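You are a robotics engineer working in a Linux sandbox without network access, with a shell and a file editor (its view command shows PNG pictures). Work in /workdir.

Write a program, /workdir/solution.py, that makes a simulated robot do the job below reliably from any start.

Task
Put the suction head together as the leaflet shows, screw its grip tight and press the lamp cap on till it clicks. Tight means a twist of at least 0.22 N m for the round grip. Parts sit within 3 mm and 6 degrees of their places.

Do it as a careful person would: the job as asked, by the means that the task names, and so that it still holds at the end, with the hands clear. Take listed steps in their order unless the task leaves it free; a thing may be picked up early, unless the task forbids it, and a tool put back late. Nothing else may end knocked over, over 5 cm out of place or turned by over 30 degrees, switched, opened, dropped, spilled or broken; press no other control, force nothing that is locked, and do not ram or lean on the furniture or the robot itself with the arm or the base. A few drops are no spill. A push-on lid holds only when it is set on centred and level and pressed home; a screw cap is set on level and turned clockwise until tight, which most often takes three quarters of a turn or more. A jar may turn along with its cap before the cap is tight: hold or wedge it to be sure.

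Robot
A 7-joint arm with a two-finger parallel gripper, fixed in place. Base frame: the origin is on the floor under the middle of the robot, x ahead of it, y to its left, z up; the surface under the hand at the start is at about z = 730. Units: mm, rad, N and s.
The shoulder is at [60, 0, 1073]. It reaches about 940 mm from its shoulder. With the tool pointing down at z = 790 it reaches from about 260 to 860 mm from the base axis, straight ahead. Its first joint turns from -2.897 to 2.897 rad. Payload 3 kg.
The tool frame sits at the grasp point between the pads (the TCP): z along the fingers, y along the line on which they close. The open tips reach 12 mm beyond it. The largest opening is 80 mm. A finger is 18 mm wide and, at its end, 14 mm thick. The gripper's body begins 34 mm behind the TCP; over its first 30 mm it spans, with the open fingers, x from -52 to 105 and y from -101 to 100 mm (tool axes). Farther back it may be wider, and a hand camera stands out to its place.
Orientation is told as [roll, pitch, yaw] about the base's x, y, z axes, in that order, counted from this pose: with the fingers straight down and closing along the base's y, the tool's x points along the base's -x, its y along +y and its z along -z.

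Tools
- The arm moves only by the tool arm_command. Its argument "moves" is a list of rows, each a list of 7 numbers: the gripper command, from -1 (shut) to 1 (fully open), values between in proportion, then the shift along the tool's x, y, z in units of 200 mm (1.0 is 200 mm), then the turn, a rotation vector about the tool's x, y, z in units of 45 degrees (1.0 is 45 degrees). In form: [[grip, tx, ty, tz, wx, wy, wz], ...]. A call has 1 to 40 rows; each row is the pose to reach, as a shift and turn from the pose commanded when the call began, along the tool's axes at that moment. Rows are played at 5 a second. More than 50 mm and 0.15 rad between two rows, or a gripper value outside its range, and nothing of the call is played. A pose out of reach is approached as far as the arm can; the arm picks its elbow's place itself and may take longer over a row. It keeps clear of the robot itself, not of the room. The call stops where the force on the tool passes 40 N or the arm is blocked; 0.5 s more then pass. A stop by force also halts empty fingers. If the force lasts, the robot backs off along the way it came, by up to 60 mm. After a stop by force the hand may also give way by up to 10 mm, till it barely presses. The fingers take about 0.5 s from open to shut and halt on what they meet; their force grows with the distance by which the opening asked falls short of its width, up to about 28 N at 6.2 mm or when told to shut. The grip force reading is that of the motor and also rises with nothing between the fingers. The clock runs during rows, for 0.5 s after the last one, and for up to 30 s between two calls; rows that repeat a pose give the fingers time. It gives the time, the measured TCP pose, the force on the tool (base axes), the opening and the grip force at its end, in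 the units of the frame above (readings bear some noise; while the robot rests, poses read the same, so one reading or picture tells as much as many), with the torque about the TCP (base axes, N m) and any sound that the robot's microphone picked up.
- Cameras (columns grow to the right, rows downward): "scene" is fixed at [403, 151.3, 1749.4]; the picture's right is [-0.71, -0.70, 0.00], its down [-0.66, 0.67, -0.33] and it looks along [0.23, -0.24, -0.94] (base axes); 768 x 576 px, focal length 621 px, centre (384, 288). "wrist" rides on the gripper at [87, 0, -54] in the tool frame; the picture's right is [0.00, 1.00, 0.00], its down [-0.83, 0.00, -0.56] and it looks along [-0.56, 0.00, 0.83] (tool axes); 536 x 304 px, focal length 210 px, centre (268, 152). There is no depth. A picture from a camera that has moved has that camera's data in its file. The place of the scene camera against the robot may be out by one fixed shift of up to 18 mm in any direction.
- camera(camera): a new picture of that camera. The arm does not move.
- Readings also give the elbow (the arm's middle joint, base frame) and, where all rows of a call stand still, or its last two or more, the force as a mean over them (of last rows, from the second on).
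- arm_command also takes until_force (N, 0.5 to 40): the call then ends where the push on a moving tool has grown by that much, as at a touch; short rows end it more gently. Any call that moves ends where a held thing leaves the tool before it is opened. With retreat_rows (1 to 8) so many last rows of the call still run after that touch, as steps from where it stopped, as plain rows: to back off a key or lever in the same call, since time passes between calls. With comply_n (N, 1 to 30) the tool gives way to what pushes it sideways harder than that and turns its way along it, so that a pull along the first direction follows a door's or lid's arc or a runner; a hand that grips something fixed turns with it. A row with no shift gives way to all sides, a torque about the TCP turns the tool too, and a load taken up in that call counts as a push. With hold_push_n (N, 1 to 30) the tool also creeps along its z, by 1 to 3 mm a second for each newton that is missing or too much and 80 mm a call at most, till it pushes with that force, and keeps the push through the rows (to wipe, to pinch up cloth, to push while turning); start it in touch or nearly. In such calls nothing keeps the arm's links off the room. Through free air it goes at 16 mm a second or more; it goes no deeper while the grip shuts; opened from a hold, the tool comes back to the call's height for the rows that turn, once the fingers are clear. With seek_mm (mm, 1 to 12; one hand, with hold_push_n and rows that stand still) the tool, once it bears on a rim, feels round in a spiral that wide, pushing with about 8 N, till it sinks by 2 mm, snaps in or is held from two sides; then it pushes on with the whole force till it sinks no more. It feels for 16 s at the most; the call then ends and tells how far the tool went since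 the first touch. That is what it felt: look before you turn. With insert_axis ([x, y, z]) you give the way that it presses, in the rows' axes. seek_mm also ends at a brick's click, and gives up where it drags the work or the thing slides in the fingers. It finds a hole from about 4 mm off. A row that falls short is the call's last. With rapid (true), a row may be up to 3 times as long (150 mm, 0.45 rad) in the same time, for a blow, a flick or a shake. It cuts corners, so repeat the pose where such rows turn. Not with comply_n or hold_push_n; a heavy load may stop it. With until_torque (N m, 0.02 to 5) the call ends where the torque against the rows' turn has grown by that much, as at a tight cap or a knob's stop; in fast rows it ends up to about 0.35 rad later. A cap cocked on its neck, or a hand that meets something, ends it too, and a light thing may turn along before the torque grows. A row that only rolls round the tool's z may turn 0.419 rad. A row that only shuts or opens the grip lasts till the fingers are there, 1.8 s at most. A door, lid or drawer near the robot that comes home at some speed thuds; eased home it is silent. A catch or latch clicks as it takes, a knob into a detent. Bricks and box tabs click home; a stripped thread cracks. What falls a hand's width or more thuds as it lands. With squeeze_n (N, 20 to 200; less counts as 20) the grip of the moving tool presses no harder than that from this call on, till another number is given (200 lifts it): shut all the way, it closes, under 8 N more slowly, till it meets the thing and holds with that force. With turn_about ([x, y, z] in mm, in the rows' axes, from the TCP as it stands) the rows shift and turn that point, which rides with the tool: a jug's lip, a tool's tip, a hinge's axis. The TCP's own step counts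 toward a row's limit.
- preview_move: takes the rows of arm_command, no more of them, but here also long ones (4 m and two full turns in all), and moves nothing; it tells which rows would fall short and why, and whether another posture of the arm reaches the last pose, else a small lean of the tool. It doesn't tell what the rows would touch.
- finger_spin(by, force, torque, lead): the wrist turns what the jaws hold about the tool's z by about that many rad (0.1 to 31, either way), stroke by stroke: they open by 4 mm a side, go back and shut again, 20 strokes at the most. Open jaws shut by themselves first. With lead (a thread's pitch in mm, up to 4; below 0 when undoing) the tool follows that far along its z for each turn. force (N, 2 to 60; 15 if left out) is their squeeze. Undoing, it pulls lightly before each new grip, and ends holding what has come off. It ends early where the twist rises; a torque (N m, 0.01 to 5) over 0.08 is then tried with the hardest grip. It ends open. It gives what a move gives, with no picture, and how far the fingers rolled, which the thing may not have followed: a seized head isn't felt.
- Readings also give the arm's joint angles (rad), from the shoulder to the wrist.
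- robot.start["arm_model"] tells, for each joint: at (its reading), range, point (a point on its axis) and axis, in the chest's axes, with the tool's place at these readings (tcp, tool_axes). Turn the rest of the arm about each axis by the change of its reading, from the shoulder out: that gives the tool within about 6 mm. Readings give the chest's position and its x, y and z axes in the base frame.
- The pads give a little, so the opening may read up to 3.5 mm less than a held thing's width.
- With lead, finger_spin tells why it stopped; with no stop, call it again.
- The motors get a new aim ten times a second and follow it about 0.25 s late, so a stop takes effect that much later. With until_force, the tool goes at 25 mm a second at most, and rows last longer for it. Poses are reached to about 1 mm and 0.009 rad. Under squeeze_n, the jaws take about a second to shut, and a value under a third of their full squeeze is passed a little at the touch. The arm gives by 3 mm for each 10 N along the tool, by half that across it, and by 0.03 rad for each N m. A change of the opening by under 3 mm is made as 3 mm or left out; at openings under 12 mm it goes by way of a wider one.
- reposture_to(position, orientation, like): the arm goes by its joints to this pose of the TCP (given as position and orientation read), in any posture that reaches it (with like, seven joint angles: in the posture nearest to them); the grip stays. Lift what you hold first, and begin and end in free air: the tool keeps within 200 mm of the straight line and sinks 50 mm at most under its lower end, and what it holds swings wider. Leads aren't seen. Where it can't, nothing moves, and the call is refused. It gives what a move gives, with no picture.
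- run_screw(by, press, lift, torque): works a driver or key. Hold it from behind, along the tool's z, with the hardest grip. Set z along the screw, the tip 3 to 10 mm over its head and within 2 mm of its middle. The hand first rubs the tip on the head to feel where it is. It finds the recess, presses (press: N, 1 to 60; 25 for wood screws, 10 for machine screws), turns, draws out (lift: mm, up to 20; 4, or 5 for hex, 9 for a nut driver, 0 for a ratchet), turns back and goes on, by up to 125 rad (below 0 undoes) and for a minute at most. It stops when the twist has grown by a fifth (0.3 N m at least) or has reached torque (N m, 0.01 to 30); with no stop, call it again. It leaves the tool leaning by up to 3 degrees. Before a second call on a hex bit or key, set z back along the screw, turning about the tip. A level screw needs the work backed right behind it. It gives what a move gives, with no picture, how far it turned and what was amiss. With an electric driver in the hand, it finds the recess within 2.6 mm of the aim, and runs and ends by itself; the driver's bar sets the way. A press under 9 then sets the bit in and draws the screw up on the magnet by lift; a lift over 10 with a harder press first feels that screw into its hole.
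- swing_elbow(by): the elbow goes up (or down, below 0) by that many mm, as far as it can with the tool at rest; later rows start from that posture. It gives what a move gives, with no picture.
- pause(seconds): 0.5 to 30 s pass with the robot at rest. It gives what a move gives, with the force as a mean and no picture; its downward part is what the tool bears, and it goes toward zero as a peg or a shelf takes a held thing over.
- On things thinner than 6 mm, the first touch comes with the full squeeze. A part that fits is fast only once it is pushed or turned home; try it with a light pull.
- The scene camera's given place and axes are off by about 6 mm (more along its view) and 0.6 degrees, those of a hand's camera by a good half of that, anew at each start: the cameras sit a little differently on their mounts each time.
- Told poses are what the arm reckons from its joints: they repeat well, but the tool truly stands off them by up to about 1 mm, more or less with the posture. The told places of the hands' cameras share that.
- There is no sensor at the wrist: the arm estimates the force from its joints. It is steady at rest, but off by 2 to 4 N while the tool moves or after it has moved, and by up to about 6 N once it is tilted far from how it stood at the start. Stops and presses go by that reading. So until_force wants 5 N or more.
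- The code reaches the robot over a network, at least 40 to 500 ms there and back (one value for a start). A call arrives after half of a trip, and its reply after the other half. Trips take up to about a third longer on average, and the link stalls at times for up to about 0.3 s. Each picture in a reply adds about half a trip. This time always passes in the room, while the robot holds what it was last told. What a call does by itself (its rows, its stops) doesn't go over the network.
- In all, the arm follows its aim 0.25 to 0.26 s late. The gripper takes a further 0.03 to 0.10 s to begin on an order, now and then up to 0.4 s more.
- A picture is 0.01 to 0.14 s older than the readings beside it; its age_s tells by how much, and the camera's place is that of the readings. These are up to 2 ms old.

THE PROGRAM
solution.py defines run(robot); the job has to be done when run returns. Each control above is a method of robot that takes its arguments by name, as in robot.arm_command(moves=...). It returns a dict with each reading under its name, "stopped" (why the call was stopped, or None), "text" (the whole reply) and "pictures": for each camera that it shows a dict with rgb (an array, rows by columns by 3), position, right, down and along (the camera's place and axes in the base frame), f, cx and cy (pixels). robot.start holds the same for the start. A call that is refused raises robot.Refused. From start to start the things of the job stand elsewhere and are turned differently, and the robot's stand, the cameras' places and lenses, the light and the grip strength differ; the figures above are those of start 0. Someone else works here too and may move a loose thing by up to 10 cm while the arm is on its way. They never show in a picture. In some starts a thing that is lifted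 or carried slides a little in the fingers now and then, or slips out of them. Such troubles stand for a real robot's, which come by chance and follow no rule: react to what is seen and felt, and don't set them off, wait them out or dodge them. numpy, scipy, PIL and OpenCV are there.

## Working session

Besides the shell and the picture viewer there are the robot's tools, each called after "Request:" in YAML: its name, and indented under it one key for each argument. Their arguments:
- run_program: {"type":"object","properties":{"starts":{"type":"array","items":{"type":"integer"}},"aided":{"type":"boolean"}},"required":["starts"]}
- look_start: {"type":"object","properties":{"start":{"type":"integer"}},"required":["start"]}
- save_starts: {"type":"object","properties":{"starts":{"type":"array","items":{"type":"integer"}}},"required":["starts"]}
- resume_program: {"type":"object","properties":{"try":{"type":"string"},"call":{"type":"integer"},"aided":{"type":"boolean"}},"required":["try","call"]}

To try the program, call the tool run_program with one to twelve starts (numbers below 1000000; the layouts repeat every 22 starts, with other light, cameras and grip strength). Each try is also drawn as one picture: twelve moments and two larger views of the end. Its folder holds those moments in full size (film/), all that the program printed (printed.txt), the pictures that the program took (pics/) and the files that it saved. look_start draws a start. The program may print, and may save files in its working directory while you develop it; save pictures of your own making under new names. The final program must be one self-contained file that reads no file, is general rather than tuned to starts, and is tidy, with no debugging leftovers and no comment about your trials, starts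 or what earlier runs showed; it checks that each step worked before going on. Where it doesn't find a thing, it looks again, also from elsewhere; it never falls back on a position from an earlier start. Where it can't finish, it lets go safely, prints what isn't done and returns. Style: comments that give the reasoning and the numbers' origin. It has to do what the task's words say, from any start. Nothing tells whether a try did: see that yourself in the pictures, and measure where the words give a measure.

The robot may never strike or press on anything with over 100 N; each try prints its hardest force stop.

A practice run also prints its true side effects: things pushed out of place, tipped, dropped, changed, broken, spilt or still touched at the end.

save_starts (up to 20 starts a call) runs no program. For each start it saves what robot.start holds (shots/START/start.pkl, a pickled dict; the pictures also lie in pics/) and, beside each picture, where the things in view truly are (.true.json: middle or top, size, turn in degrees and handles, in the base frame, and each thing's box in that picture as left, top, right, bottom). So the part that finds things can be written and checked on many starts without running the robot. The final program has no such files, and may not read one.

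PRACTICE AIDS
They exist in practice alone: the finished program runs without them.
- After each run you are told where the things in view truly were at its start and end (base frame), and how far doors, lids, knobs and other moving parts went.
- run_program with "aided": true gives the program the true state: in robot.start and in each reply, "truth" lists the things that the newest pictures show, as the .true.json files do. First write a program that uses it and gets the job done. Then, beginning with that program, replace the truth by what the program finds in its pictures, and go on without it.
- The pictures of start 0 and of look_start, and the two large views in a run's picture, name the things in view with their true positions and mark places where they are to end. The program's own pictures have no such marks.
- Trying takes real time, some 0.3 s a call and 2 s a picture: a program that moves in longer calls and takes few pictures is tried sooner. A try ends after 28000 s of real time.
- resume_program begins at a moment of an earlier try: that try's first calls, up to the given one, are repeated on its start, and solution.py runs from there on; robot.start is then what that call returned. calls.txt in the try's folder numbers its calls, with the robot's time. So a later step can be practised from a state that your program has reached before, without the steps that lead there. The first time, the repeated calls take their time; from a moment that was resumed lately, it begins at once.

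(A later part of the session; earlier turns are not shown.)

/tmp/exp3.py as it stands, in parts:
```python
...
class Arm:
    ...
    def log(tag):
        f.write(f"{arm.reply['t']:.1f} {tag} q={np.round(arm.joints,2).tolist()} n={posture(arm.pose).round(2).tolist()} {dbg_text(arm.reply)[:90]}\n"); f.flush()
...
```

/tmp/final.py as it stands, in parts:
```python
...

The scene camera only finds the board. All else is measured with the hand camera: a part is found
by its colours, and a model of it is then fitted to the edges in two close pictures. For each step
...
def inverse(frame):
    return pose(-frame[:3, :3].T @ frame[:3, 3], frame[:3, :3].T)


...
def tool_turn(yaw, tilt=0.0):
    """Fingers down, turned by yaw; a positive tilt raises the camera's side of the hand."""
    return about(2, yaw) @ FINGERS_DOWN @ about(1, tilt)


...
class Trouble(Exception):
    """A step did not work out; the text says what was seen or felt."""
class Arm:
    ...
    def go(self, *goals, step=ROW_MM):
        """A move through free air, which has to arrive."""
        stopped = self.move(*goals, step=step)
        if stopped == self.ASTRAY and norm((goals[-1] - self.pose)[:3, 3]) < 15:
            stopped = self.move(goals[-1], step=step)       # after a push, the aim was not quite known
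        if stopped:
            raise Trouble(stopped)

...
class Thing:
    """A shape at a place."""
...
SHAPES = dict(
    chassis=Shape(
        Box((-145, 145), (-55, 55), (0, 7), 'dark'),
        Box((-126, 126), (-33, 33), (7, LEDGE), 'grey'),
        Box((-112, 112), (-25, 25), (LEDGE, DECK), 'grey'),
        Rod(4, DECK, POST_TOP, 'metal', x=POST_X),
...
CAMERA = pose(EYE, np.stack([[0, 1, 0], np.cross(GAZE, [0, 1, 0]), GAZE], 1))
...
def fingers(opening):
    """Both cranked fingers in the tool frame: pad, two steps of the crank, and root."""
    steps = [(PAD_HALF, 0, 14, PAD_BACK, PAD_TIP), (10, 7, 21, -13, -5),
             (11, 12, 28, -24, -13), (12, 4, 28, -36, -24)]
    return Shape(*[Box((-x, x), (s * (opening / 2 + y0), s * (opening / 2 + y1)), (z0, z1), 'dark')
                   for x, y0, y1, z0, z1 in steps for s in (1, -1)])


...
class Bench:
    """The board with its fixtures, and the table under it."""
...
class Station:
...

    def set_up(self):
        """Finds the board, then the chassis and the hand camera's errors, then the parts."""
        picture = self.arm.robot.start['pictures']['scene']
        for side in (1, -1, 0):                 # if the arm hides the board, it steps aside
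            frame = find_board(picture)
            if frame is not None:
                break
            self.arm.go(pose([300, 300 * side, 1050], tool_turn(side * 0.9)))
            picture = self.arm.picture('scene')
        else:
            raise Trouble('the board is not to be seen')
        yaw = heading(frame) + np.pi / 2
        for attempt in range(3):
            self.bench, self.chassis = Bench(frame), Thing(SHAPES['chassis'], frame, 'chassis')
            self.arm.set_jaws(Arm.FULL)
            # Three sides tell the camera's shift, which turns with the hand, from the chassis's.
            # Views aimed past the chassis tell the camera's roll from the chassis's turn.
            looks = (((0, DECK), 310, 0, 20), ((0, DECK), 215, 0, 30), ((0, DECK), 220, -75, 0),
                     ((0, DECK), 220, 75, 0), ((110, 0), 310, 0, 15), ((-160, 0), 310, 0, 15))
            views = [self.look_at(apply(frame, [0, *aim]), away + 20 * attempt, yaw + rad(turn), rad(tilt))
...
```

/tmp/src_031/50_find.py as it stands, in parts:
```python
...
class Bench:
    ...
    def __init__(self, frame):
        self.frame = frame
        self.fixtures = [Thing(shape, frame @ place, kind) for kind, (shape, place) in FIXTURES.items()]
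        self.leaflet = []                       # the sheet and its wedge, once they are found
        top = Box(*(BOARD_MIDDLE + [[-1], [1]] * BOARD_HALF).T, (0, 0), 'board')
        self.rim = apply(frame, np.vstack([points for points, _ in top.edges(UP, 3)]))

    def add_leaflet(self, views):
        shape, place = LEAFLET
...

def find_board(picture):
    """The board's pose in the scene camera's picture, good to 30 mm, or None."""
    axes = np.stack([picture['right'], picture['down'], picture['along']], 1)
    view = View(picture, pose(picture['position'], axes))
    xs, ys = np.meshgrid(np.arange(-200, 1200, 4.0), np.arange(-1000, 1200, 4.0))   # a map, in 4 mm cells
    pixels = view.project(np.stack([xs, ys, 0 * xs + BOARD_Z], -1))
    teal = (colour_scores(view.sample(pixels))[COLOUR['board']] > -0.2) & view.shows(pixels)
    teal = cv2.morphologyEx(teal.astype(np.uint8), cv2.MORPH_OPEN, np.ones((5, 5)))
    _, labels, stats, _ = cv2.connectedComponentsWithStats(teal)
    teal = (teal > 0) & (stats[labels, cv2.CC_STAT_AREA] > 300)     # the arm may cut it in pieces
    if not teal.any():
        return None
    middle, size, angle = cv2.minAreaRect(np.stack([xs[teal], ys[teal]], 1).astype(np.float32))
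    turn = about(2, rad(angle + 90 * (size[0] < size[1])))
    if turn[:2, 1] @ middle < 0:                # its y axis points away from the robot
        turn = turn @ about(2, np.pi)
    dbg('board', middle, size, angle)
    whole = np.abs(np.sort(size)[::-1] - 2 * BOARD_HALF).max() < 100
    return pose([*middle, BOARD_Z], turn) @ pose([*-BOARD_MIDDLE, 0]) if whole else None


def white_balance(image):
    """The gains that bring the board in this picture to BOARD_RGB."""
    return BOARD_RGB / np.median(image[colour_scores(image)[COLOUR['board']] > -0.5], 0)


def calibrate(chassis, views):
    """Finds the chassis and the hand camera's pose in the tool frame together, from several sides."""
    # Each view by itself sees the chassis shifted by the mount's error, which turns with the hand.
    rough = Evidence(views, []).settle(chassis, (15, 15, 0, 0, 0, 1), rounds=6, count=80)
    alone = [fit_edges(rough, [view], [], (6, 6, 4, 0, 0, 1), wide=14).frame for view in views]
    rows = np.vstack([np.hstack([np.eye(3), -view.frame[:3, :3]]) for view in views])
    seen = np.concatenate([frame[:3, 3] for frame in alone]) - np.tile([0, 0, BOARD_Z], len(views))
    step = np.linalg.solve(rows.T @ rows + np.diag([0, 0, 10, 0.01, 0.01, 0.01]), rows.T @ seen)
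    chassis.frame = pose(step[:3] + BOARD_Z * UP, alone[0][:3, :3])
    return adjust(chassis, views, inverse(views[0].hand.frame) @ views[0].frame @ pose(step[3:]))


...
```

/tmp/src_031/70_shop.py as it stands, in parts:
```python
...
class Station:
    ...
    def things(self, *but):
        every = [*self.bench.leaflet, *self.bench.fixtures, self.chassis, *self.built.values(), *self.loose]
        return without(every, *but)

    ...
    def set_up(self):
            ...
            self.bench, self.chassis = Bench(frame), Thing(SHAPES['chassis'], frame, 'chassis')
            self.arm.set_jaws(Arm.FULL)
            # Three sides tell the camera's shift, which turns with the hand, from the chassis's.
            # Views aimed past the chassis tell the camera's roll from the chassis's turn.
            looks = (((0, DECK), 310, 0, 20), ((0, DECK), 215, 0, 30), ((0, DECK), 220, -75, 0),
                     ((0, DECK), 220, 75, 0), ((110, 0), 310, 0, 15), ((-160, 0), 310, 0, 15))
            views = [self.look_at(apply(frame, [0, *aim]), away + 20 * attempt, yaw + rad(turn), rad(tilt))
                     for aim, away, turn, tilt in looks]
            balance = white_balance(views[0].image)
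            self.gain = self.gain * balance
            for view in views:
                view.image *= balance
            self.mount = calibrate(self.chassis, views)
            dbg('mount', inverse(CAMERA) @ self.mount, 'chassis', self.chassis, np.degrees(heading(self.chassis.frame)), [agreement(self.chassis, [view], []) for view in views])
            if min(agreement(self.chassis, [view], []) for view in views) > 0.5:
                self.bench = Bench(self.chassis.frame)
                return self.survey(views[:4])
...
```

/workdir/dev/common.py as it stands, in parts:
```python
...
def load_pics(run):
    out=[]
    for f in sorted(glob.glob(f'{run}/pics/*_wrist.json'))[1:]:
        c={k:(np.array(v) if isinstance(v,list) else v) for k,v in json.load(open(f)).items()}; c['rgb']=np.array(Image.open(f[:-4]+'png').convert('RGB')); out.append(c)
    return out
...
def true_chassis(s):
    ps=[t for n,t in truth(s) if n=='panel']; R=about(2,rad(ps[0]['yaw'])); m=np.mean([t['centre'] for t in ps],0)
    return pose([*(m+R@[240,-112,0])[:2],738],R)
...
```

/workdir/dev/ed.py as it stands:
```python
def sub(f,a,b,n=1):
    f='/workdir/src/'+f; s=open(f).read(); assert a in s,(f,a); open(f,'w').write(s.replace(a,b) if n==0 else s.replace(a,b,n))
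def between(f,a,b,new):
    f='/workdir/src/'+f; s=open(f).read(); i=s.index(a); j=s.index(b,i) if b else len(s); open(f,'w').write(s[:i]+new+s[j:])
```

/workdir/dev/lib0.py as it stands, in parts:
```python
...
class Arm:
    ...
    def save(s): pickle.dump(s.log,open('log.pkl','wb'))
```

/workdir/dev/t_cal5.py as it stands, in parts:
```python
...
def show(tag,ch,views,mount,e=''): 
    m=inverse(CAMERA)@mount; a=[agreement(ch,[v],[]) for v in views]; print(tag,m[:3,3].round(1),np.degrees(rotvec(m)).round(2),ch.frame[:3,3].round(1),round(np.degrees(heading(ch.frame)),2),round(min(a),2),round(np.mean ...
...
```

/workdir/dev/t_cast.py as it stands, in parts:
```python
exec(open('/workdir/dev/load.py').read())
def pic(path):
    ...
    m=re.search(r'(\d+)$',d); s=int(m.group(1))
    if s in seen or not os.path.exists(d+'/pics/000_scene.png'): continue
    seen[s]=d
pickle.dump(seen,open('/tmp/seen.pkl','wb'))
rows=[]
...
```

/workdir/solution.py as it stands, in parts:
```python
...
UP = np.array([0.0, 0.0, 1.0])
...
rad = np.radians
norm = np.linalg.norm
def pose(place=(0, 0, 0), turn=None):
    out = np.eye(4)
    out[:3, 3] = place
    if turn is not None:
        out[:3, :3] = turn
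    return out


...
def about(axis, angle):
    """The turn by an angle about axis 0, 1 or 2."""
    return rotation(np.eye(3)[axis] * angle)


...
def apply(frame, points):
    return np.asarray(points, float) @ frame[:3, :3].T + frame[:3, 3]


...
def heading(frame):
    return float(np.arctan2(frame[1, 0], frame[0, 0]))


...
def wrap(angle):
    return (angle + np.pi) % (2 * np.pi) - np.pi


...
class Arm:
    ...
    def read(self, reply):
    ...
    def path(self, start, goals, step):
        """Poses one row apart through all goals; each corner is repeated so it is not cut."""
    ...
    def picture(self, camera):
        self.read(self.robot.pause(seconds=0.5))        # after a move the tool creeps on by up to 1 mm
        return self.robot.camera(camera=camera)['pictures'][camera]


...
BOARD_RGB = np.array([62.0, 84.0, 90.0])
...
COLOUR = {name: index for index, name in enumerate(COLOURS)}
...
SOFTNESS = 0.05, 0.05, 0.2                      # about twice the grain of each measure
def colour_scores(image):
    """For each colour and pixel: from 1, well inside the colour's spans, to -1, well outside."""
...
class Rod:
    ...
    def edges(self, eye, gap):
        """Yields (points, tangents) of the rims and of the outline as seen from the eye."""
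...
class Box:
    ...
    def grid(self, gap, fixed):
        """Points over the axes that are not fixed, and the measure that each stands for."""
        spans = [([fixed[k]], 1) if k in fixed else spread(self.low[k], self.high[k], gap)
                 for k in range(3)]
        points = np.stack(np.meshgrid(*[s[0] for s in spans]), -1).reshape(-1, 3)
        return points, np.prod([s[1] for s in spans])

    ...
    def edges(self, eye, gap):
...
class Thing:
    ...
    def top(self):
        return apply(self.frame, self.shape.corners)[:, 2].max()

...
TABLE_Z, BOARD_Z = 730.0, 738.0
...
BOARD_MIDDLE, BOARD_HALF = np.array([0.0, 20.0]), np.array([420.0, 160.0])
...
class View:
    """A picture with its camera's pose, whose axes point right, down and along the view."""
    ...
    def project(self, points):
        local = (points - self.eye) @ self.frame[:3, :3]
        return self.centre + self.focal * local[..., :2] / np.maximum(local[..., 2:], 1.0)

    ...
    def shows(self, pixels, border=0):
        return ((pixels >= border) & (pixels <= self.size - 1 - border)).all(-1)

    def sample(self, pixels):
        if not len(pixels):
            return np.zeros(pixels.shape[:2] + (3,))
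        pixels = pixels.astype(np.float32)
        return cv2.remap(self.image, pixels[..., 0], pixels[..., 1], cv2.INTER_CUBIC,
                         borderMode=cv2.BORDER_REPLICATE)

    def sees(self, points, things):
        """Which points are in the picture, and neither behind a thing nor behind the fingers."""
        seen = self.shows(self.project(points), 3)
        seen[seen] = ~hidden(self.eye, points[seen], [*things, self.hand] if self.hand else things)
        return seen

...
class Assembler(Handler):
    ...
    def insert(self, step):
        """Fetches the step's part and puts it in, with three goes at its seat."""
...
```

```bash
cd /workdir && cp -r src /tmp/src_032 && cp solution.py /tmp/final_032.py && python3 - <<'EOF'
import sys; sys.path.insert(0,'dev')
from ed import *
between('50_find.py','def find_board(picture):','def calibrate(','''def balances(colours):
    """For each hue among these colours, the commonest first: the gains that bring it to BOARD_RGB."""
    colours = np.maximum(colours[::len(colours) // 2000 + 1], 1)
    while len(colours) > 50:
        hues = np.diff(np.log(colours + 5))
        crowds = cKDTree(hues).query_ball_point(hues, SOFTNESS[0], return_length=True)
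        alike = norm(hues - hues[crowds.argmax()], axis=1) < 2 * SOFTNESS[0]
        yield BOARD_RGB / np.median(colours[alike], 0)
        colours = colours[~alike]


def find_board(picture):
    """The board's pose in the scene camera's picture, good to 30 mm, or None.

    The light may have any cast, so each hue is tried as the board's, and the outline decides.
    """
    axes = np.stack([picture['right'], picture['down'], picture['along']], 1)
    view = View(picture, pose(picture['position'], axes))
    xs, ys = np.meshgrid(np.arange(-200, 1200, 4.0), np.arange(-1000, 1200, 4.0))   # a map, in 4 mm cells
    pixels = view.project(np.stack([xs, ys, 0 * xs + BOARD_Z], -1))
    colours, shown = view.sample(pixels), view.shows(pixels)
    for gain in itertools.islice(balances(colours[shown]), 8):
        teal = (colour_scores(colours * gain)[COLOUR['board']] > -0.2) & shown
        teal = cv2.morphologyEx(teal.astype(np.uint8), cv2.MORPH_OPEN, np.ones((5, 5)))
        _, labels, stats, _ = cv2.connectedComponentsWithStats(teal)
        teal = (teal > 0) & (stats[labels, cv2.CC_STAT_AREA] > 300)     # the arm may cut it in pieces
        if teal.sum() * 4 ** 2 < np.prod(2 * BOARD_HALF) / 4:           # under a quarter of its area
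            continue
        middle, size, angle = cv2.minAreaRect(np.stack([xs[teal], ys[teal]], 1).astype(np.float32))
        if np.abs(np.sort(size)[::-1] - 2 * BOARD_HALF).max() < 100:
            turn = about(2, rad(angle + 90 * (size[0] < size[1])))
            if turn[:2, 1] @ middle < 0:        # its y axis points away from the robot
                turn = turn @ about(2, np.pi)
            dbg('board', middle, size, angle)
            return pose([*middle, BOARD_Z], turn) @ pose([*-BOARD_MIDDLE, 0])
    return None


def white_balance(views, bench, things):
    """The gains that bring the board to BOARD_RGB. Its hue is the commonest where it should show."""
    spots = [view.project(bench.top[view.sees(bench.top, things)]) for view in views]
    colours = np.vstack([view.sample(pixels[:, None])[:, 0] for view, pixels in zip(views, spots)])
    image, rough = views[0].image, next(balances(colours), 1)
    return BOARD_RGB / np.median(image[colour_scores(image * rough)[COLOUR['board']] > -0.5], 0)


''')
sub('50_find.py',"""top.edges(UP, 3)]))
""","""top.edges(UP, 3)]))
        self.top = apply(frame, top.grid(10, {2: 0})[0])
""")
sub('70_shop.py',"white_balance(views[0].image)","white_balance(views, self.bench, self.things())")
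EOF
cat > dev/t_board.py <<'EOF'
exec(open('/workdir/dev/load.py').read())
import sys
dbg=lambda *a:None
def pic(path):
    d=json.load(open(path+'.json')); d['rgb']=np.array(Image.open(path+'.png').convert('RGB')); return d
old={}
src=open('/tmp/src_032/50_find.py').read(); exec(src[src.index('def find_board'):src.index('def white_balance')].replace('def find_board','def old_board'))
seen=pickle.load(open('/tmp/seen.pkl','rb'))
rng=np.random.default_rng(int(sys.argv[1])); errs=[]; t0=time.time()
for s,d in sorted(seen.items())[int(sys.argv[1])::2]:
    p=pic(d+'/pics/000_scene'); tr=true_chassis(s)
    def err(f): return (np.nan,np.nan) if f is None else (norm((f-tr)[:2,3]),abs(np.degrees(wrap(heading(f)-heading(tr)))))
    a,b=err(old_board(p)),err(find_board(p))
    w=rng.choice([-1,1])*rng.uniform(.15,.3); g=np.exp(w*np.array([1,0,-.7])+rng.normal(0,.03,3))*rng.uniform(.5,1.4)
    q=dict(p,rgb=np.clip(p['rgb']*g,0,255).astype(np.uint8)); c=err(find_board(q))
    errs.append([s,*a,*b,*c])
    if not all(e[0]<30 and e[1]<2.5 for e in (a,b,c)): print(np.round(errs[-1],1),g.round(2))
errs=np.array(errs); print(np.nanmedian(errs,0).round(1),np.nanmax(errs,0).round(1),np.isnan(errs).sum(0),len(errs),time.time()-t0)
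EOF
(python3 dev/t_board.py 0 > /tmp/b0 2>&1 & python3 dev/t_board.py 1 > /tmp/b1 2>&1; wait); cat /tmp/b0 /tmp/b1
```

```text
[ 2.  32.1  0.4 32.5  0.4  nan  nan] [1.62 1.21 1.  ]
[ 4.  14.8  0.  14.8  0.   nan  nan] [1.68 1.23 1.03]
[12.  14.1  0.  14.1  0.   nan  nan] [1.7  1.31 1.14]
[16.  12.8  0.  12.8  0.   nan  nan] [1.73 1.33 1.08]
[24.   7.1  0.3  8.2  0.   nan  nan] [1.82 1.25 1.09]
[32.  21.5  0.  21.5  0.   nan  nan] [1.81 1.43 1.09]
[65.   9.7  0.4  9.7  0.4  nan  nan] [1.44 1.12 0.98]
[75.  20.4  0.  20.4  0.   nan  nan] [1.48 1.04 0.91]
[77.   7.1  0.4  7.1  0.4  nan  nan] [1.32 1.   0.83]
[ 79.    7.2   0.    5.7   0.  567.8  70.8] [1.67 1.36 1.15]
[81.   8.9  0.   8.9  0.   nan  nan] [1.3  1.02 0.92]
[83.   5.2  0.9  5.3  0.9  nan  nan] [1.27 1.02 0.9 ]
[97.  24.7  0.  24.7  0.   nan  nan] [1.36 0.95 0.82]
[103.   22.2   0.5  22.2   0.5   nan   nan] [1.72 1.24 1.05]
[105.   21.    0.4  19.8   0.4   nan   nan] [1.61 1.25 1.  ]
[115.   5.   0.   5.   0.  nan  nan] [1.6  1.25 1.05]
[127.    5.2   0.    5.4   0.2   nan   nan] [1.53 1.27 1.12]
[129.   15.8   0.9  16.    0.9   nan   nan] [1.47 1.13 0.93]
[201.    nan   nan   8.9   0.    8.9   0. ] [1.39 1.12 1.  ]
[309.   16.8   0.4  16.8   0.4   nan   nan] [1.44 1.08 0.98]
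[331.   27.3   0.5  27.6   0.5   nan   nan] [1.22 0.96 0.85]
[337.   27.2   0.   29.1   0.    nan   nan] [1.76 1.29 1.16]
[343.    2.2   0.5   2.    0.    nan   nan] [1.49 1.19 0.99]
[357.   24.2   0.   23.    0.    nan   nan] [1.17 1.   0.85]
[371.   31.5   0.8  31.4   0.5  31.4   0.5] [0.79 0.59 0.52]
[377.   15.2   0.   15.2   0.    nan   nan] [1.44 1.12 0.92]
[383.  nan  nan  nan  nan  nan  nan] [1.55 1.24 1.04]
[140.5  13.4   0.1  13.4   0.   13.4   0.1] [399.   32.1   1.1  32.5   1.3 567.8  70.8] [ 0  2  2  1  1 24 24] 122 41.044827938079834
[ 3.  16.1  0.  16.1  0.   nan  nan] [1.58 1.19 0.98]
[13.  30.6  0.3 30.4  0.3 30.4  0.3] [0.43 0.55 0.65]
[15.   6.3  0.   6.3  0.   nan  nan] [1.55 1.23 1.05]
[17.  13.4  0.  13.4  0.   nan  nan] [1.4  1.1  0.97]
[25.  14.9  0.6 14.8  0.6  nan  nan] [1.63 1.32 1.12]
[27.   8.7  0.   8.7  0.   nan  nan] [1.68 1.34 1.17]
[58.   5.8  0.8  5.7  1.   nan  nan] [1.62 1.35 1.19]
[60.  11.6  0.3 11.6  0.3  nan  nan] [1.46 1.09 0.92]
[90.   7.2  0.   7.2  0.   nan  nan] [1.61 1.31 1.18]
[96.  25.3  0.  25.3  0.   nan  nan] [1.82 1.33 1.03]
[120.   16.5   0.7  16.5   0.7 328.    0.7] [1.3  1.06 0.92]
[124.    8.1   0.4   8.1   0.4   nan   nan] [1.31 1.07 0.86]
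[128.   14.4   0.   14.4   0.    nan   nan] [1.38 1.09 0.94]
[206.  34.   0.  34.   0.  34.   0.] [0.99 1.18 1.42]
[208.   19.4   0.9  19.3   0.9   nan   nan] [1.39 1.07 0.86]
[302.   23.4   0.   23.4   0.    nan   nan] [1.45 1.15 0.94]
[308.   26.    0.5  25.7   0.4   nan   nan] [1.54 1.07 0.89]
[318.   18.4   0.   18.4   0.    nan   nan] [1.59 1.25 1.04]
[328.    4.7   0.6   4.7   0.6   nan   nan] [1.59 1.31 1.14]
[342.   12.8   0.   11.3   0.    nan   nan] [1.33 1.16 0.95]
[350.   6.   0.   6.   0.  nan  nan] [1.78 1.43 1.09]
[352.   19.7   0.   19.2   0.3   nan   nan] [1.74 1.29 1.08]
[368.   22.6   0.   21.3   0.    nan   nan] [1.57 1.16 0.9 ]
[386.    nan   nan   nan   nan  29.4   0.5] [0.86 0.68 0.6 ]
[388.    8.6   0.5   8.    0.7   nan   nan] [1.85 1.39 1.18]
[394.   32.2   0.   32.2   0.   32.2   0. ] [0.88 1.08 1.26]
[143.   13.8   0.1  13.4   0.   13.4   0.1] [398.  34.   1.  34.   1. 328.   1.] [ 0  1  1  1  1 21 21] 121 40.113770961761475
```

```bash
cd /workdir && python3 - <<'EOF'
import sys; sys.path.insert(0,'dev')
from ed import *
sub('50_find.py',"""        teal = (colour_scores(colours * gain)[COLOUR['board']] > -0.2) & shown
""","""        dull = (colours * gain).mean(-1) < 1.6 * BOARD_RGB.mean()       # glare may have any hue
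        teal = (colour_scores(colours * gain)[COLOUR['board']] > -0.2) & shown & dull
""")
EOF
(python3 dev/t_board.py 0 > /tmp/b0 2>&1 & python3 dev/t_board.py 1 > /tmp/b1 2>&1; wait); cat /tmp/b0 /tmp/b1; python3 -c "
from PIL import Image; import numpy as np
Image.fromarray(np.hstack([np.array(Image.open(f'/workdir/shots/{s}/pics/000_scene.png').convert('RGB')) for s in (383,386)])).save('/tmp/v.png')"
```

```text
[ 2.  32.1  0.4 32.5  0.4 32.9  0.4] [1.62 1.21 1.  ]
[201.    nan   nan   8.9   0.    8.9   0. ] [1.39 1.12 1.  ]
[371.   31.5   0.8  31.4   0.5  31.4   0.5] [0.79 0.59 0.52]
[383.  nan  nan  nan  nan  nan  nan] [1.55 1.24 1.04]
[140.5  13.4   0.1  13.4   0.   13.5   0. ] [399.   32.1   1.1  32.5   1.3  32.9   1.3] [0 2 2 1 1 1 1] 122 41.466665744781494
[13.  30.6  0.3 30.4  0.3 30.4  0.3] [0.43 0.55 0.65]
[206.  34.   0.  34.   0.  34.   0.] [0.99 1.18 1.42]
[386.    nan   nan   nan   nan 377.5  23.8] [0.86 0.68 0.6 ]
[394.   32.2   0.   32.2   0.   32.2   0. ] [0.88 1.08 1.26]
[143.   13.8   0.1  13.4   0.   13.4   0. ] [398.   34.    1.   34.    1.  377.5  23.8] [0 1 1 1 1 0 0] 121 40.980602502822876
```

View /tmp/v.png

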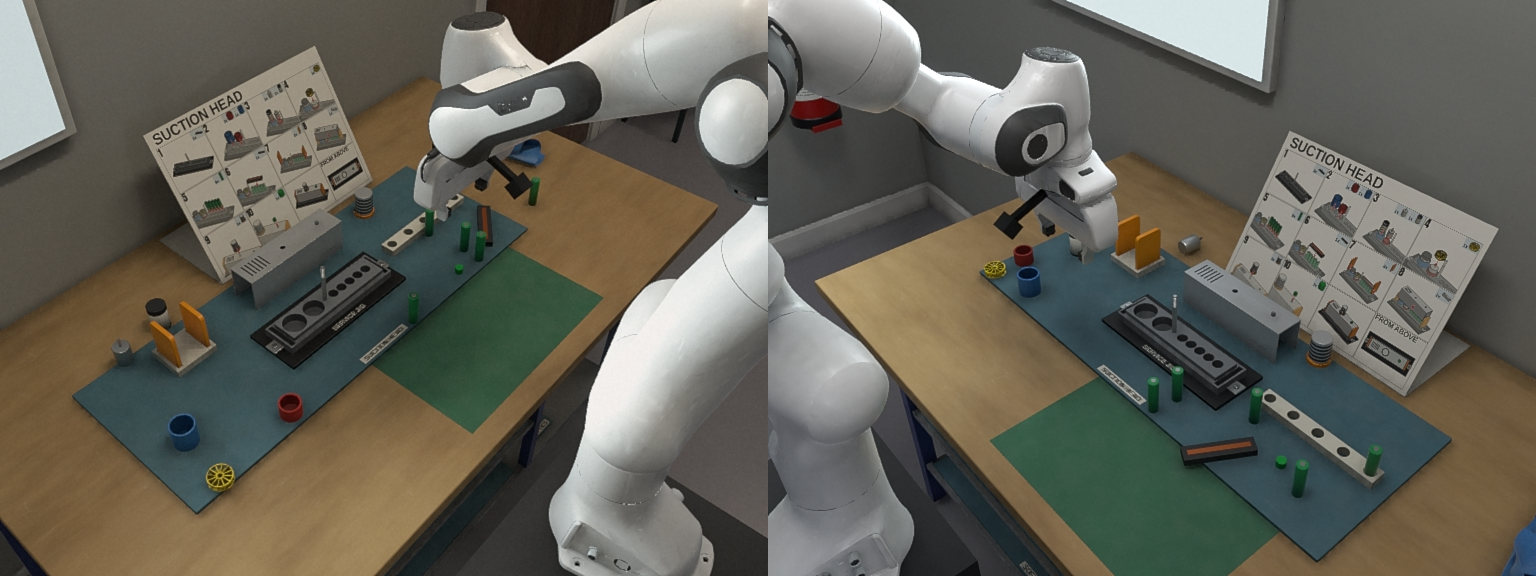

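```bash
cd /workdir && python3 - <<'EOF'
import sys; sys.path.insert(0,'dev')
from ed import *
between('50_find.py','def find_board(picture):','def white_balance(','''def patches(mask, count):
    """The largest patches of a mask, less specks and threads: each as (outline, area)."""
    mask = cv2.morphologyEx(mask.astype(np.uint8), cv2.MORPH_OPEN, np.ones((5, 5)))
    _, labels, stats, _ = cv2.connectedComponentsWithStats(mask)
    areas = stats[:, cv2.CC_STAT_AREA]
    return [(cv2.convexHull(cv2.findNonZero(np.uint8(labels == label))), areas[label])
            for label in 1 + np.argsort(-areas[1:])[:count] if areas[label] > 300]


def find_board(picture):
    """The board's pose in a picture of all of it, good to 35 mm, or None.

    The light may have any cast, so each hue is tried as the board's. The arm may cut it in pieces
    and other things have its colour, so of each hue's patches each choice is tried. The outline decides.
    """
    axes = np.stack([picture['right'], picture['down'], picture['along']], 1)
    view = View(picture, pose(picture['position'], axes))
    corner, cell = np.array([-200, -1000]), 4.0                         # of a map of all that is in reach
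    xs, ys = np.meshgrid(*[np.arange(low, 1200, cell) for low in corner])
    pixels = view.project(np.stack([xs, ys, 0 * xs + BOARD_Z], -1))
    colours, shown, found = view.sample(pixels), view.shows(pixels), []
    for gain in itertools.islice(balances(colours[shown]), 8):
        dull = (colours * gain).mean(-1) < 1.6 * BOARD_RGB.mean()       # glare may have any hue
        teal = patches((colour_scores(colours * gain)[COLOUR['board']] > -0.2) & shown & dull, 5)
        for choice in (pick for count in range(len(teal)) for pick in itertools.combinations(teal, count + 1)):
            outlines, areas = zip(*choice)
            middle, size, angle = cv2.minAreaRect(np.float32(corner + cell * np.vstack(outlines)))
            misfit = np.abs(np.sort(size)[::-1] - 2 * BOARD_HALF).max()
            share = sum(areas) * cell ** 2 / np.prod(2 * BOARD_HALF)
            if misfit < 60 and share > 0.3:     # the things on it, and the arm, hide the rest
                found.append((share - misfit / 200, middle, rad(angle + 90 * (size[0] < size[1]))))
                dbg('board', middle, size, angle, share)
    if not found:
        return None
    _, middle, angle = max(found)
    angle += np.pi * (about(2, angle)[:2, 1] @ middle < 0)              # its y axis points away from the robot
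    return pose([*middle, BOARD_Z], about(2, angle)) @ pose([*-BOARD_MIDDLE, 0])


''')
EOF
cat > dev/t_board.py <<'EOF'
exec(open('/workdir/dev/load.py').read())
import sys
log=[]
dbg=lambda *a:log.append(a)
def pic(path):
    d=json.load(open(path+'.json')); d['rgb']=np.array(Image.open(path+'.png').convert('RGB')); return d
seen=pickle.load(open('/tmp/seen.pkl','rb'))
rng=np.random.default_rng(int(sys.argv[1])); errs=[]; t0=time.time(); fit=[]
for s,d in sorted(seen.items())[int(sys.argv[1])::2]:
    p=pic(d+'/pics/000_scene'); tr=true_chassis(s)
    def err(f): return (np.nan,np.nan) if f is None else (norm((f-tr)[:2,3]),abs(np.degrees(wrap(heading(f)-heading(tr)))))
    log.clear(); b=err(find_board(p))
    if log: l=max(log,key=lambda l:l[4]); fit.append([*np.sort(l[2]),l[4]])
    a=err(find_board(pic(d+'/pics/000_wrist')))
    w=rng.choice([-1,1])*rng.uniform(.15,.3); g=np.exp(w*np.array([1,0,-.7])+rng.normal(0,.03,3))*rng.uniform(.5,1.4)
    q=dict(p,rgb=np.clip(p['rgb']*g,0,255).astype(np.uint8)); c=err(find_board(q))
    errs.append([s,*a,*b,*c])
    if a[0]>35 or not all(e[0]<35 and e[1]<2.5 for e in (b,c)): print(np.round(errs[-1],1),g.round(2))
errs=np.array(errs); print(np.nanmedian(errs,0).round(1),np.nanmax(errs,0).round(1),np.isnan(errs).sum(0),len(errs),time.time()-t0)
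print(np.percentile(fit,[0,5,50,95,100],axis=0).round(2))
EOF
(python3 dev/t_board.py 0 > /tmp/b0 2>&1 & python3 dev/t_board.py 1 > /tmp/b1 2>&1; wait); cat /tmp/b0 /tmp/b1
```

```text
[  2.    7.2   0.   32.5   0.4 452.3  81.3] [1.62 1.21 1.  ]
[  6.  900.9 125.8  13.4   0.   13.4   0. ] [0.49 0.63 0.72]
[ 26.  357.4  75.3  14.5   0.3  14.5   0.3] [1.07 1.43 1.51]
[ 65.  489.7  34.8   8.5   0.7  10.2   0. ] [1.44 1.12 0.98]
[ 75.  307.9  60.6  20.4   0.   20.4   0. ] [1.48 1.04 0.91]
[ 93.  359.9  71.1  11.7   0.   11.7   0. ] [0.78 0.58 0.48]
[101.  788.    0.   13.4   0.   13.4   0. ] [1.04 0.84 0.65]
[117.   60.7  12.9  11.3   0.   11.3   0. ] [0.75 0.58 0.48]
[121.  865.5 125.   12.6   0.   12.6   0. ] [1.13 1.34 1.43]
[211.  517.3  28.4  22.4   0.   22.4   0. ] [0.71 0.58 0.5 ]
[303.  968.3  20.2  12.8   0.   12.8   0. ] [0.77 1.08 1.15]
[307.  692.5   0.   12.2   0.9  12.2   0.9] [1.17 1.   0.87]
[315.  937.7 127.9  11.3   0.   11.3   0. ] [0.6 0.7 0.9]
[331.  376.9  29.4  27.6   0.5  27.6   0.5] [1.22 0.96 0.85]
[335.  312.2  52.9   3.4   0.    2.2   0. ] [1.01 0.74 0.59]
[357.  748.7   0.4  23.    0.   23.    0. ] [1.17 1.   0.85]
[367.   12.6   0.  375.5  17.2 375.7  17.4] [1.16 0.93 0.8 ]
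[371.  833.7 125.6 293.4   0.  293.4   0. ] [0.79 0.59 0.52]
[381.  461.8  33.7  16.    0.   16.    0. ] [0.85 0.71 0.61]
[ 391.  1144.7   45.    14.3    0.    14.3    0. ] [0.48 0.57 0.62]
[393.  873.5 125.6  11.9   0.3  11.9   0.3] [0.58 0.69 0.84]
[140.5   7.2   0.   13.6   0.   13.6   0. ] [ 399.  1144.7  127.9  375.5   17.2  452.3   81.3] [0 9 9 0 0 0 0] 122 118.67508125305176
[[308.   792.     0.47]
 [311.17 820.     0.52]
 [315.98 829.78   0.64]
 [321.62 840.66   0.67]
 [364.48 848.82   0.7 ]]
[  1.  668.4   0.   18.1   0.   18.1   0. ] [0.66 0.85 1.11]
[ 25.  311.4  54.5  14.8   0.6  14.3   0.7] [1.63 1.32 1.12]
[ 27.  587.8  74.7   8.7   0.    8.7   0. ] [1.68 1.34 1.17]
[ 31.  417.3  24.   24.4   0.5  24.6   0.4] [1.13 0.85 0.68]
[ 76.  649.6   0.   15.6   0.4  15.6   0.4] [0.5  0.66 0.86]
[ 96.  281.2  56.4  25.3   0.   25.3   0. ] [1.82 1.33 1.03]
[112.  966.8  36.2  12.    0.4  12.    0.4] [0.63 0.81 1.04]
[114.  341.2  65.1  12.7   0.7  12.7   0.6] [0.84 1.04 1.23]
[208.  793.9  54.4  19.3   0.9  19.4   0.8] [1.39 1.07 0.86]
[304.  308.8  45.6   6.    0.3   6.    0.3] [0.65 0.8  0.91]
[312.  324.   64.9  14.1   0.5  14.1   0.5] [0.71 0.89 1.03]
[334.  308.7  60.8  17.2   0.5  17.1   0.5] [0.85 0.74 0.6 ]
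[352.    5.7   0.   19.2   0.3  24.    3.1] [1.74 1.29 1.08]
[398.  876.3 125.7  13.1   0.3  13.1   0.3] [1.03 0.81 0.71]
[143.    6.    0.   13.4   0.   13.4   0. ] [398.  966.8 125.7  34.    1.   34.    3.1] [0 3 3 0 0 0 0] 121 117.11145544052124
[[304.   784.     0.45]
 [308.99 820.     0.51]
 [315.35 830.04   0.64]
 [320.87 841.27   0.68]
 [372.   881.16   0.7 ]]
```

```bash
cd /workdir && python3 - <<'EOF'
import sys; sys.path.insert(0,'dev')
from ed import *
between('50_find.py','def find_board(picture):','def white_balance(','''def find_board(picture):
    """The board's pose in a picture of all of it, good to 35 mm, or None.

    The light may have any cast, so each hue is tried as the board's. The arm may cut it in pieces
    and other things have its colour, so each choice of patches is tried. The board is the choice
    that has its size and fills it well, and that has the table all round it.
    """
    axes = np.stack([picture['right'], picture['down'], picture['along']], 1)
    view = View(picture, pose(picture['position'], axes))
    corner, cell = np.array([-200, -1000]), 4.0                         # of a map of all that is in reach
    xs, ys = np.meshgrid(*[np.arange(low, 1200, cell) for low in corner])
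    pixels = view.project(np.stack([xs, ys, 0 * xs + BOARD_Z], -1))
    colours, shown, found = view.sample(pixels), view.shows(pixels), []
    for gain in itertools.islice(balances(colours[shown]), 8):
        is_like = (colour_scores(colours * gain) > -0.2) & shown
        dull = (colours * gain).mean(-1) < 1.6 * BOARD_RGB.mean()       # glare may have any hue
        teal = patches(is_like[COLOUR['board']] & dull, 5)
        for choice in (pick for n in range(len(teal)) for pick in itertools.combinations(teal, n + 1)):
            outlines, areas = zip(*choice)
            middle, size, angle = cv2.minAreaRect(np.vstack(outlines))
            misfit = np.abs(cell * np.sort(size)[::-1] - 2 * BOARD_HALF).max()
            if misfit < 80:
                border = np.zeros(shown.shape, np.uint8)                # a line 40 mm outside the rim
                cv2.polylines(border, [np.int32(cv2.boxPoints((middle, np.add(size, 80 / cell), angle)))], True, 1)
                wood = is_like[COLOUR['table']][border > 0].mean()
                merit = sum(areas) / np.prod(2 * BOARD_HALF / cell) + wood - misfit / 200
                dbg('board', corner + cell * np.array(middle), misfit, sum(areas) / np.prod(2 * BOARD_HALF / cell), wood, merit)
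                found.append((merit, tuple(corner + cell * np.array(middle)), rad(angle + 90 * (size[0] < size[1]))))
    merit, middle, angle = max(found, default=(0, (0, 0), 0))
    angle += np.pi * (about(2, angle)[:2, 1] @ middle < 0)              # its y axis points away from the robot
    return pose([*middle, BOARD_Z], about(2, angle)) @ pose([*-BOARD_MIDDLE, 0]) if merit > 0.8 else None


''')
EOF
cat > dev/t_board.py <<'EOF'
exec(open('/workdir/dev/load.py').read())
import sys
log=[]
dbg=lambda *a:log.append(a)
def pic(path):
    d=json.load(open(path+'.json')); d['rgb']=np.array(Image.open(path+'.png').convert('RGB')); return d
seen=pickle.load(open('/tmp/seen.pkl','rb'))
rng=np.random.default_rng(int(sys.argv[1])); errs=[]; t0=time.time(); good={0:[],1:[],2:[]}; bad={0:[],1:[],2:[]}
for s,d in sorted(seen.items())[int(sys.argv[1])::2]:
    p=pic(d+'/pics/000_scene'); tr=true_chassis(s); mid=apply(tr,[*BOARD_MIDDLE,0])[:2]
    def err(k,q):
        log.clear(); f=find_board(q)
        g=[l[2:] for l in log if norm(l[1]-mid)<40]; b=[l[2:] for l in log if norm(l[1]-mid)>=60]
        if g: good[k].append(max(g,key=lambda l:l[3]))
        if b: bad[k].append(max(b,key=lambda l:l[3]))
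        return (np.nan,np.nan) if f is None else (norm((f-tr)[:2,3]),abs(np.degrees(wrap(heading(f)-heading(tr)))))
    b=err(1,p); a=err(0,pic(d+'/pics/000_wrist'))
    w=rng.choice([-1,1])*rng.uniform(.15,.3); g=np.exp(w*np.array([1,0,-.7])+rng.normal(0,.03,3))*rng.uniform(.5,1.4)
    c=err(2,dict(p,rgb=np.clip(p['rgb']*g,0,255).astype(np.uint8)))
    errs.append([s,*a,*b,*c])
    if a[0]>35 or not all(e[0]<35 and e[1]<2.5 for e in (b,c)): print(np.round(errs[-1],1),g.round(2))
errs=np.array(errs); print(np.nanmedian(errs,0).round(1),np.nanmax(errs,0).round(1),np.isnan(errs).sum(0),len(errs),time.time()-t0)
for k in range(3):
    print(k,'good',len(good[k]),np.percentile(good[k],[0,5,50,100],axis=0).T.round(2).tolist())
    if bad[k]: print(k,'bad',len(bad[k]),np.percentile(bad[k],[0,50,95,100],axis=0).T.round(2).tolist())
EOF
(python3 dev/t_board.py 0 > /tmp/b0 2>&1 & python3 dev/t_board.py 1 > /tmp/b1 2>&1; wait); cat /tmp/b0 /tmp/b1
```

```text
[140.5   6.3   0.   13.5   0.   13.5   0. ] [399.   23.7   1.7  32.5   1.3  32.9   1.3] [ 0 20 20  0  0  0  0] 122 153.76235175132751
0 good 108 [[0.0, 3.65, 12.23, 79.67], [0.43, 0.47, 0.54, 0.65], [0.32, 0.45, 0.56, 0.74], [0.55, 0.72, 1.03, 1.32]]
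0 bad 111 [[5.74, 46.86, 74.61, 79.4], [0.11, 0.43, 0.7, 0.92], [0.0, 0.0, 0.15, 0.43], [-0.2, 0.26, 0.49, 0.68]]
1 good 122 [[0.0, 1.48, 10.22, 29.5], [0.47, 0.52, 0.63, 0.68], [0.63, 0.67, 0.75, 0.84], [1.11, 1.13, 1.32, 1.5]]
1 bad 94 [[9.66, 52.86, 75.13, 78.63], [0.14, 0.32, 0.6, 0.7], [0.0, 0.0, 0.04, 0.15], [-0.21, 0.08, 0.39, 0.56]]
2 good 122 [[0.0, 1.28, 10.2, 29.5], [0.47, 0.52, 0.63, 0.68], [0.62, 0.67, 0.75, 0.85], [1.11, 1.14, 1.32, 1.5]]
2 bad 95 [[10.02, 52.43, 75.43, 78.46], [0.09, 0.37, 0.64, 0.7], [0.0, 0.0, 0.09, 0.15], [-0.2, 0.12, 0.48, 0.65]]
[143.    5.7   0.   13.4   0.   13.4   0. ] [398.   24.1   0.9  34.    1.   34.    1. ] [ 0 15 15  0  0  0  0] 121 155.776673078537
0 good 113 [[0.0, 2.48, 12.0, 56.0], [0.31, 0.46, 0.55, 0.66], [0.42, 0.47, 0.57, 0.76], [0.64, 0.77, 1.06, 1.34]]
0 bad 114 [[0.39, 43.76, 74.67, 77.64], [0.1, 0.45, 0.68, 0.83], [0.0, 0.0, 0.04, 0.43], [-0.13, 0.25, 0.45, 0.53]]
1 good 121 [[0.0, 2.78, 10.18, 32.0], [0.4, 0.5, 0.64, 0.69], [0.54, 0.66, 0.75, 0.84], [0.88, 1.11, 1.33, 1.5]]
1 bad 95 [[8.0, 44.68, 72.44, 79.89], [0.1, 0.29, 0.63, 0.72], [0.0, 0.0, 0.02, 0.1], [-0.18, 0.11, 0.46, 0.5]]
2 good 121 [[0.0, 2.79, 10.05, 32.0], [0.4, 0.51, 0.63, 0.69], [0.54, 0.66, 0.75, 0.85], [0.88, 1.11, 1.33, 1.5]]
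2 bad 100 [[8.0, 43.93, 77.38, 80.0], [0.07, 0.29, 0.62, 0.72], [0.0, 0.0, 0.06, 0.19], [-0.21, 0.1, 0.45, 0.5]]
```

```bash
cd /workdir && python3 - <<'EOF'
import sys; sys.path.insert(0,'dev')
from ed import *
between('50_find.py','def patches(mask','def white_balance(','''def rectangles(mask, size):
    """Yields the rectangles round any choice of a mask's five largest patches, with their merits.

    A merit is the share of that size which the patches cover, less a toll for another size.
    """
    mask = cv2.morphologyEx(mask.astype(np.uint8), cv2.MORPH_OPEN, np.ones((5, 5)))
    _, labels, stats, _ = cv2.connectedComponentsWithStats(mask)
    areas = stats[:, cv2.CC_STAT_AREA]
    outlines = {label: cv2.convexHull(cv2.findNonZero(np.uint8(labels == label)))
                for label in 1 + np.argsort(-areas[1:])[:5] if areas[label] > 300}
    for count in range(len(outlines)):
        for choice in itertools.combinations(outlines, count + 1):
            rectangle = cv2.minAreaRect(np.vstack([outlines[label] for label in choice]))
            misfit = np.abs(np.sort(rectangle[1]) - np.sort(size)).max() / size.min()
            if misfit < 0.25:
                yield rectangle, areas[list(choice)].sum() / size.prod() - 1.6 * misfit


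def find_board(picture):
    """The board's pose in a picture of all of it, good to 35 mm, or None.

    The light may have any cast, so each hue is tried as the board's. The arm may cut it in pieces
    and other things share its colour, so it is told by its size and by the table all round it.
    """
    axes = np.stack([picture['right'], picture['down'], picture['along']], 1)
    view = View(picture, pose(picture['position'], axes))
    corner, cell = np.array([-200, -1000]), 4.0                         # of a map of all that is in reach
    xs, ys = np.meshgrid(*[np.arange(low, 1200, cell) for low in corner])
    pixels = view.project(np.stack([xs, ys, 0 * xs + BOARD_Z], -1))
    colours, shown, found = view.sample(pixels), view.shows(pixels), []
    for gain in itertools.islice(balances(colours[shown]), 8):
        like = (colour_scores(colours * gain) > -0.2) & shown
        teal = like[COLOUR['board']] & ((colours * gain).mean(-1) < 1.6 * BOARD_RGB.mean())   # not glare
        for (middle, size, angle), merit in rectangles(teal, 2 * BOARD_HALF / cell):
            around = np.int32(cv2.boxPoints((middle, np.add(size, 2 * 40 / cell), angle)))    # 40 mm out
            around = cv2.polylines(np.zeros(teal.shape, np.uint8), [around], True, 1) > 0
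            found.append((merit + like[COLOUR['table']][around].mean(), *(corner + cell * np.array(middle)),
                          rad(angle + 90 * (size[0] < size[1]))))
    merit, x, y, angle = max(found, default=np.zeros(4))
    dbg('board', merit, x, y, angle)
    if merit < 0.8:                             # with two thirds of it and of the table in sight, it is 1.3
        return None
    angle += np.pi * (about(2, angle)[:2, 1] @ [x, y] < 0)              # its y axis points away from the robot
    return pose([x, y, BOARD_Z], about(2, angle)) @ pose([*-BOARD_MIDDLE, 0])


''')
between('70_shop.py','    def set_up(self):','        yaw = heading(frame) + np.pi / 2','''    def overviews(self):
        """Pictures that may show the whole board; since the arm may hide it, it also steps aside."""
        yield from (self.arm.robot.start['pictures'][camera] for camera in ('scene', 'wrist'))
        for side in (1, -1, 0):
            self.arm.go(pose([300, 300 * side, 1050], tool_turn(side * 0.9)))
            yield from (self.arm.picture(camera) for camera in ('scene', 'wrist'))

    def set_up(self):
        """Finds the board, then the chassis and the hand camera's errors, then the parts."""
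        frame = next((frame for frame in map(find_board, self.overviews()) if frame is not None), None)
        if frame is None:
            raise Trouble('the board is not to be seen')
''')
sub('10_base.py' if 'The scene camera only' in open('src/10_base.py').read() else '00_head.py','The scene camera only','The scene camera only')
EOF
cat > dev/t_board.py <<'EOF'
exec(open('/workdir/dev/load.py').read())
import sys
dbg=lambda *a:None
def pic(path):
    d=json.load(open(path+'.json')); d['rgb']=np.array(Image.open(path+'.png').convert('RGB')); return d
seen=pickle.load(open('/tmp/seen.pkl','rb'))
rng=np.random.default_rng(int(sys.argv[1])); errs=[]; t0=time.time(); gs=[]
for s,d in sorted(seen.items())[int(sys.argv[1])::2]:
    p=pic(d+'/pics/000_scene'); tr=true_chassis(s); f=find_board(p)
    errs.append((np.nan,np.nan) if f is None else (norm((f-tr)[:2,3]),abs(np.degrees(wrap(heading(f)-heading(tr))))))
    if s<100 or not d.startswith('runs') or s==201: continue
    ps=load_pics(d)[:6]; bench=Bench(f); things=[*bench.fixtures,Thing(SHAPES['chassis'],f,'chassis')]
    def views(g):
        out=[]
        for c in ps:
            fr=pose(c['position'],np.stack([c['right'],c['down'],c['along']],1))
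            out.append(View(dict(c,rgb=np.clip(c['rgb']*g,0,255).astype(np.uint8)),fr,Thing(fingers(80),fr@inverse(CAMERA))))
        return out
    v=views(1); old=BOARD_RGB/np.median(v[0].image[colour_scores(v[0].image)[COLOUR['board']]>-.5],0)
    w=rng.choice([-1,1])*rng.uniform(.15,.3); g=np.exp(w*np.array([1,0,-.7])+rng.normal(0,.03,3))*rng.uniform(.5,1.4)
    gs.append([*np.log(white_balance(v,bench,things)/old),*np.log(white_balance(views(g),bench,things)*g/old)])
print(np.max(errs,0),len(errs),time.time()-t0); print(len(gs),np.percentile(gs,[0,50,100],axis=0).round(3))
EOF
(python3 dev/t_board.py 0 > /tmp/b0 2>&1 & python3 dev/t_board.py 1 > /tmp/b1 2>&1; wait); cat /tmp/b0 /tmp/b1; python3 dev/final.py /tmp/f.py; sh dev/build.sh
```

```text
[32.49487833  1.27303314] 122 103.40771770477295
27 [[-0.011 -0.015 -0.015 -0.007 -0.011 -0.008]
 [ 0.     0.     0.     0.008  0.006  0.005]
 [ 0.004  0.005  0.006  0.024  0.015  0.011]]
[34.          0.97653961] 121 106.4353859424591
27 [[-0.004 -0.008 -0.009  0.    -0.003 -0.005]
 [-0.    -0.    -0.     0.008  0.006  0.006]
 [ 0.001  0.001  0.002  0.02   0.011  0.013]]
2220 lines; longest 111
```

```bash
cd /workdir && awk 'length>110{print FILENAME": "FNR": "$0}' /tmp/f.py; python3 - <<'EOF'
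import sys; sys.path.insert(0,'dev')
from ed import *
sub('50_find.py',"""    angle += np.pi * (about(2, angle)[:2, 1] @ [x, y] < 0)              # its y axis points away from the robot""",
"""    angle += np.pi * (about(2, angle)[:2, 1] @ [x, y] < 0)      # its y axis points away from the robot""")
EOF
sh dev/build.sh; cp -r src /tmp/src_033
```

```text
/tmp/f.py: 1263:     angle += np.pi * (about(2, angle)[:2, 1] @ [x, y] < 0)              # its y axis points away from the robot
```

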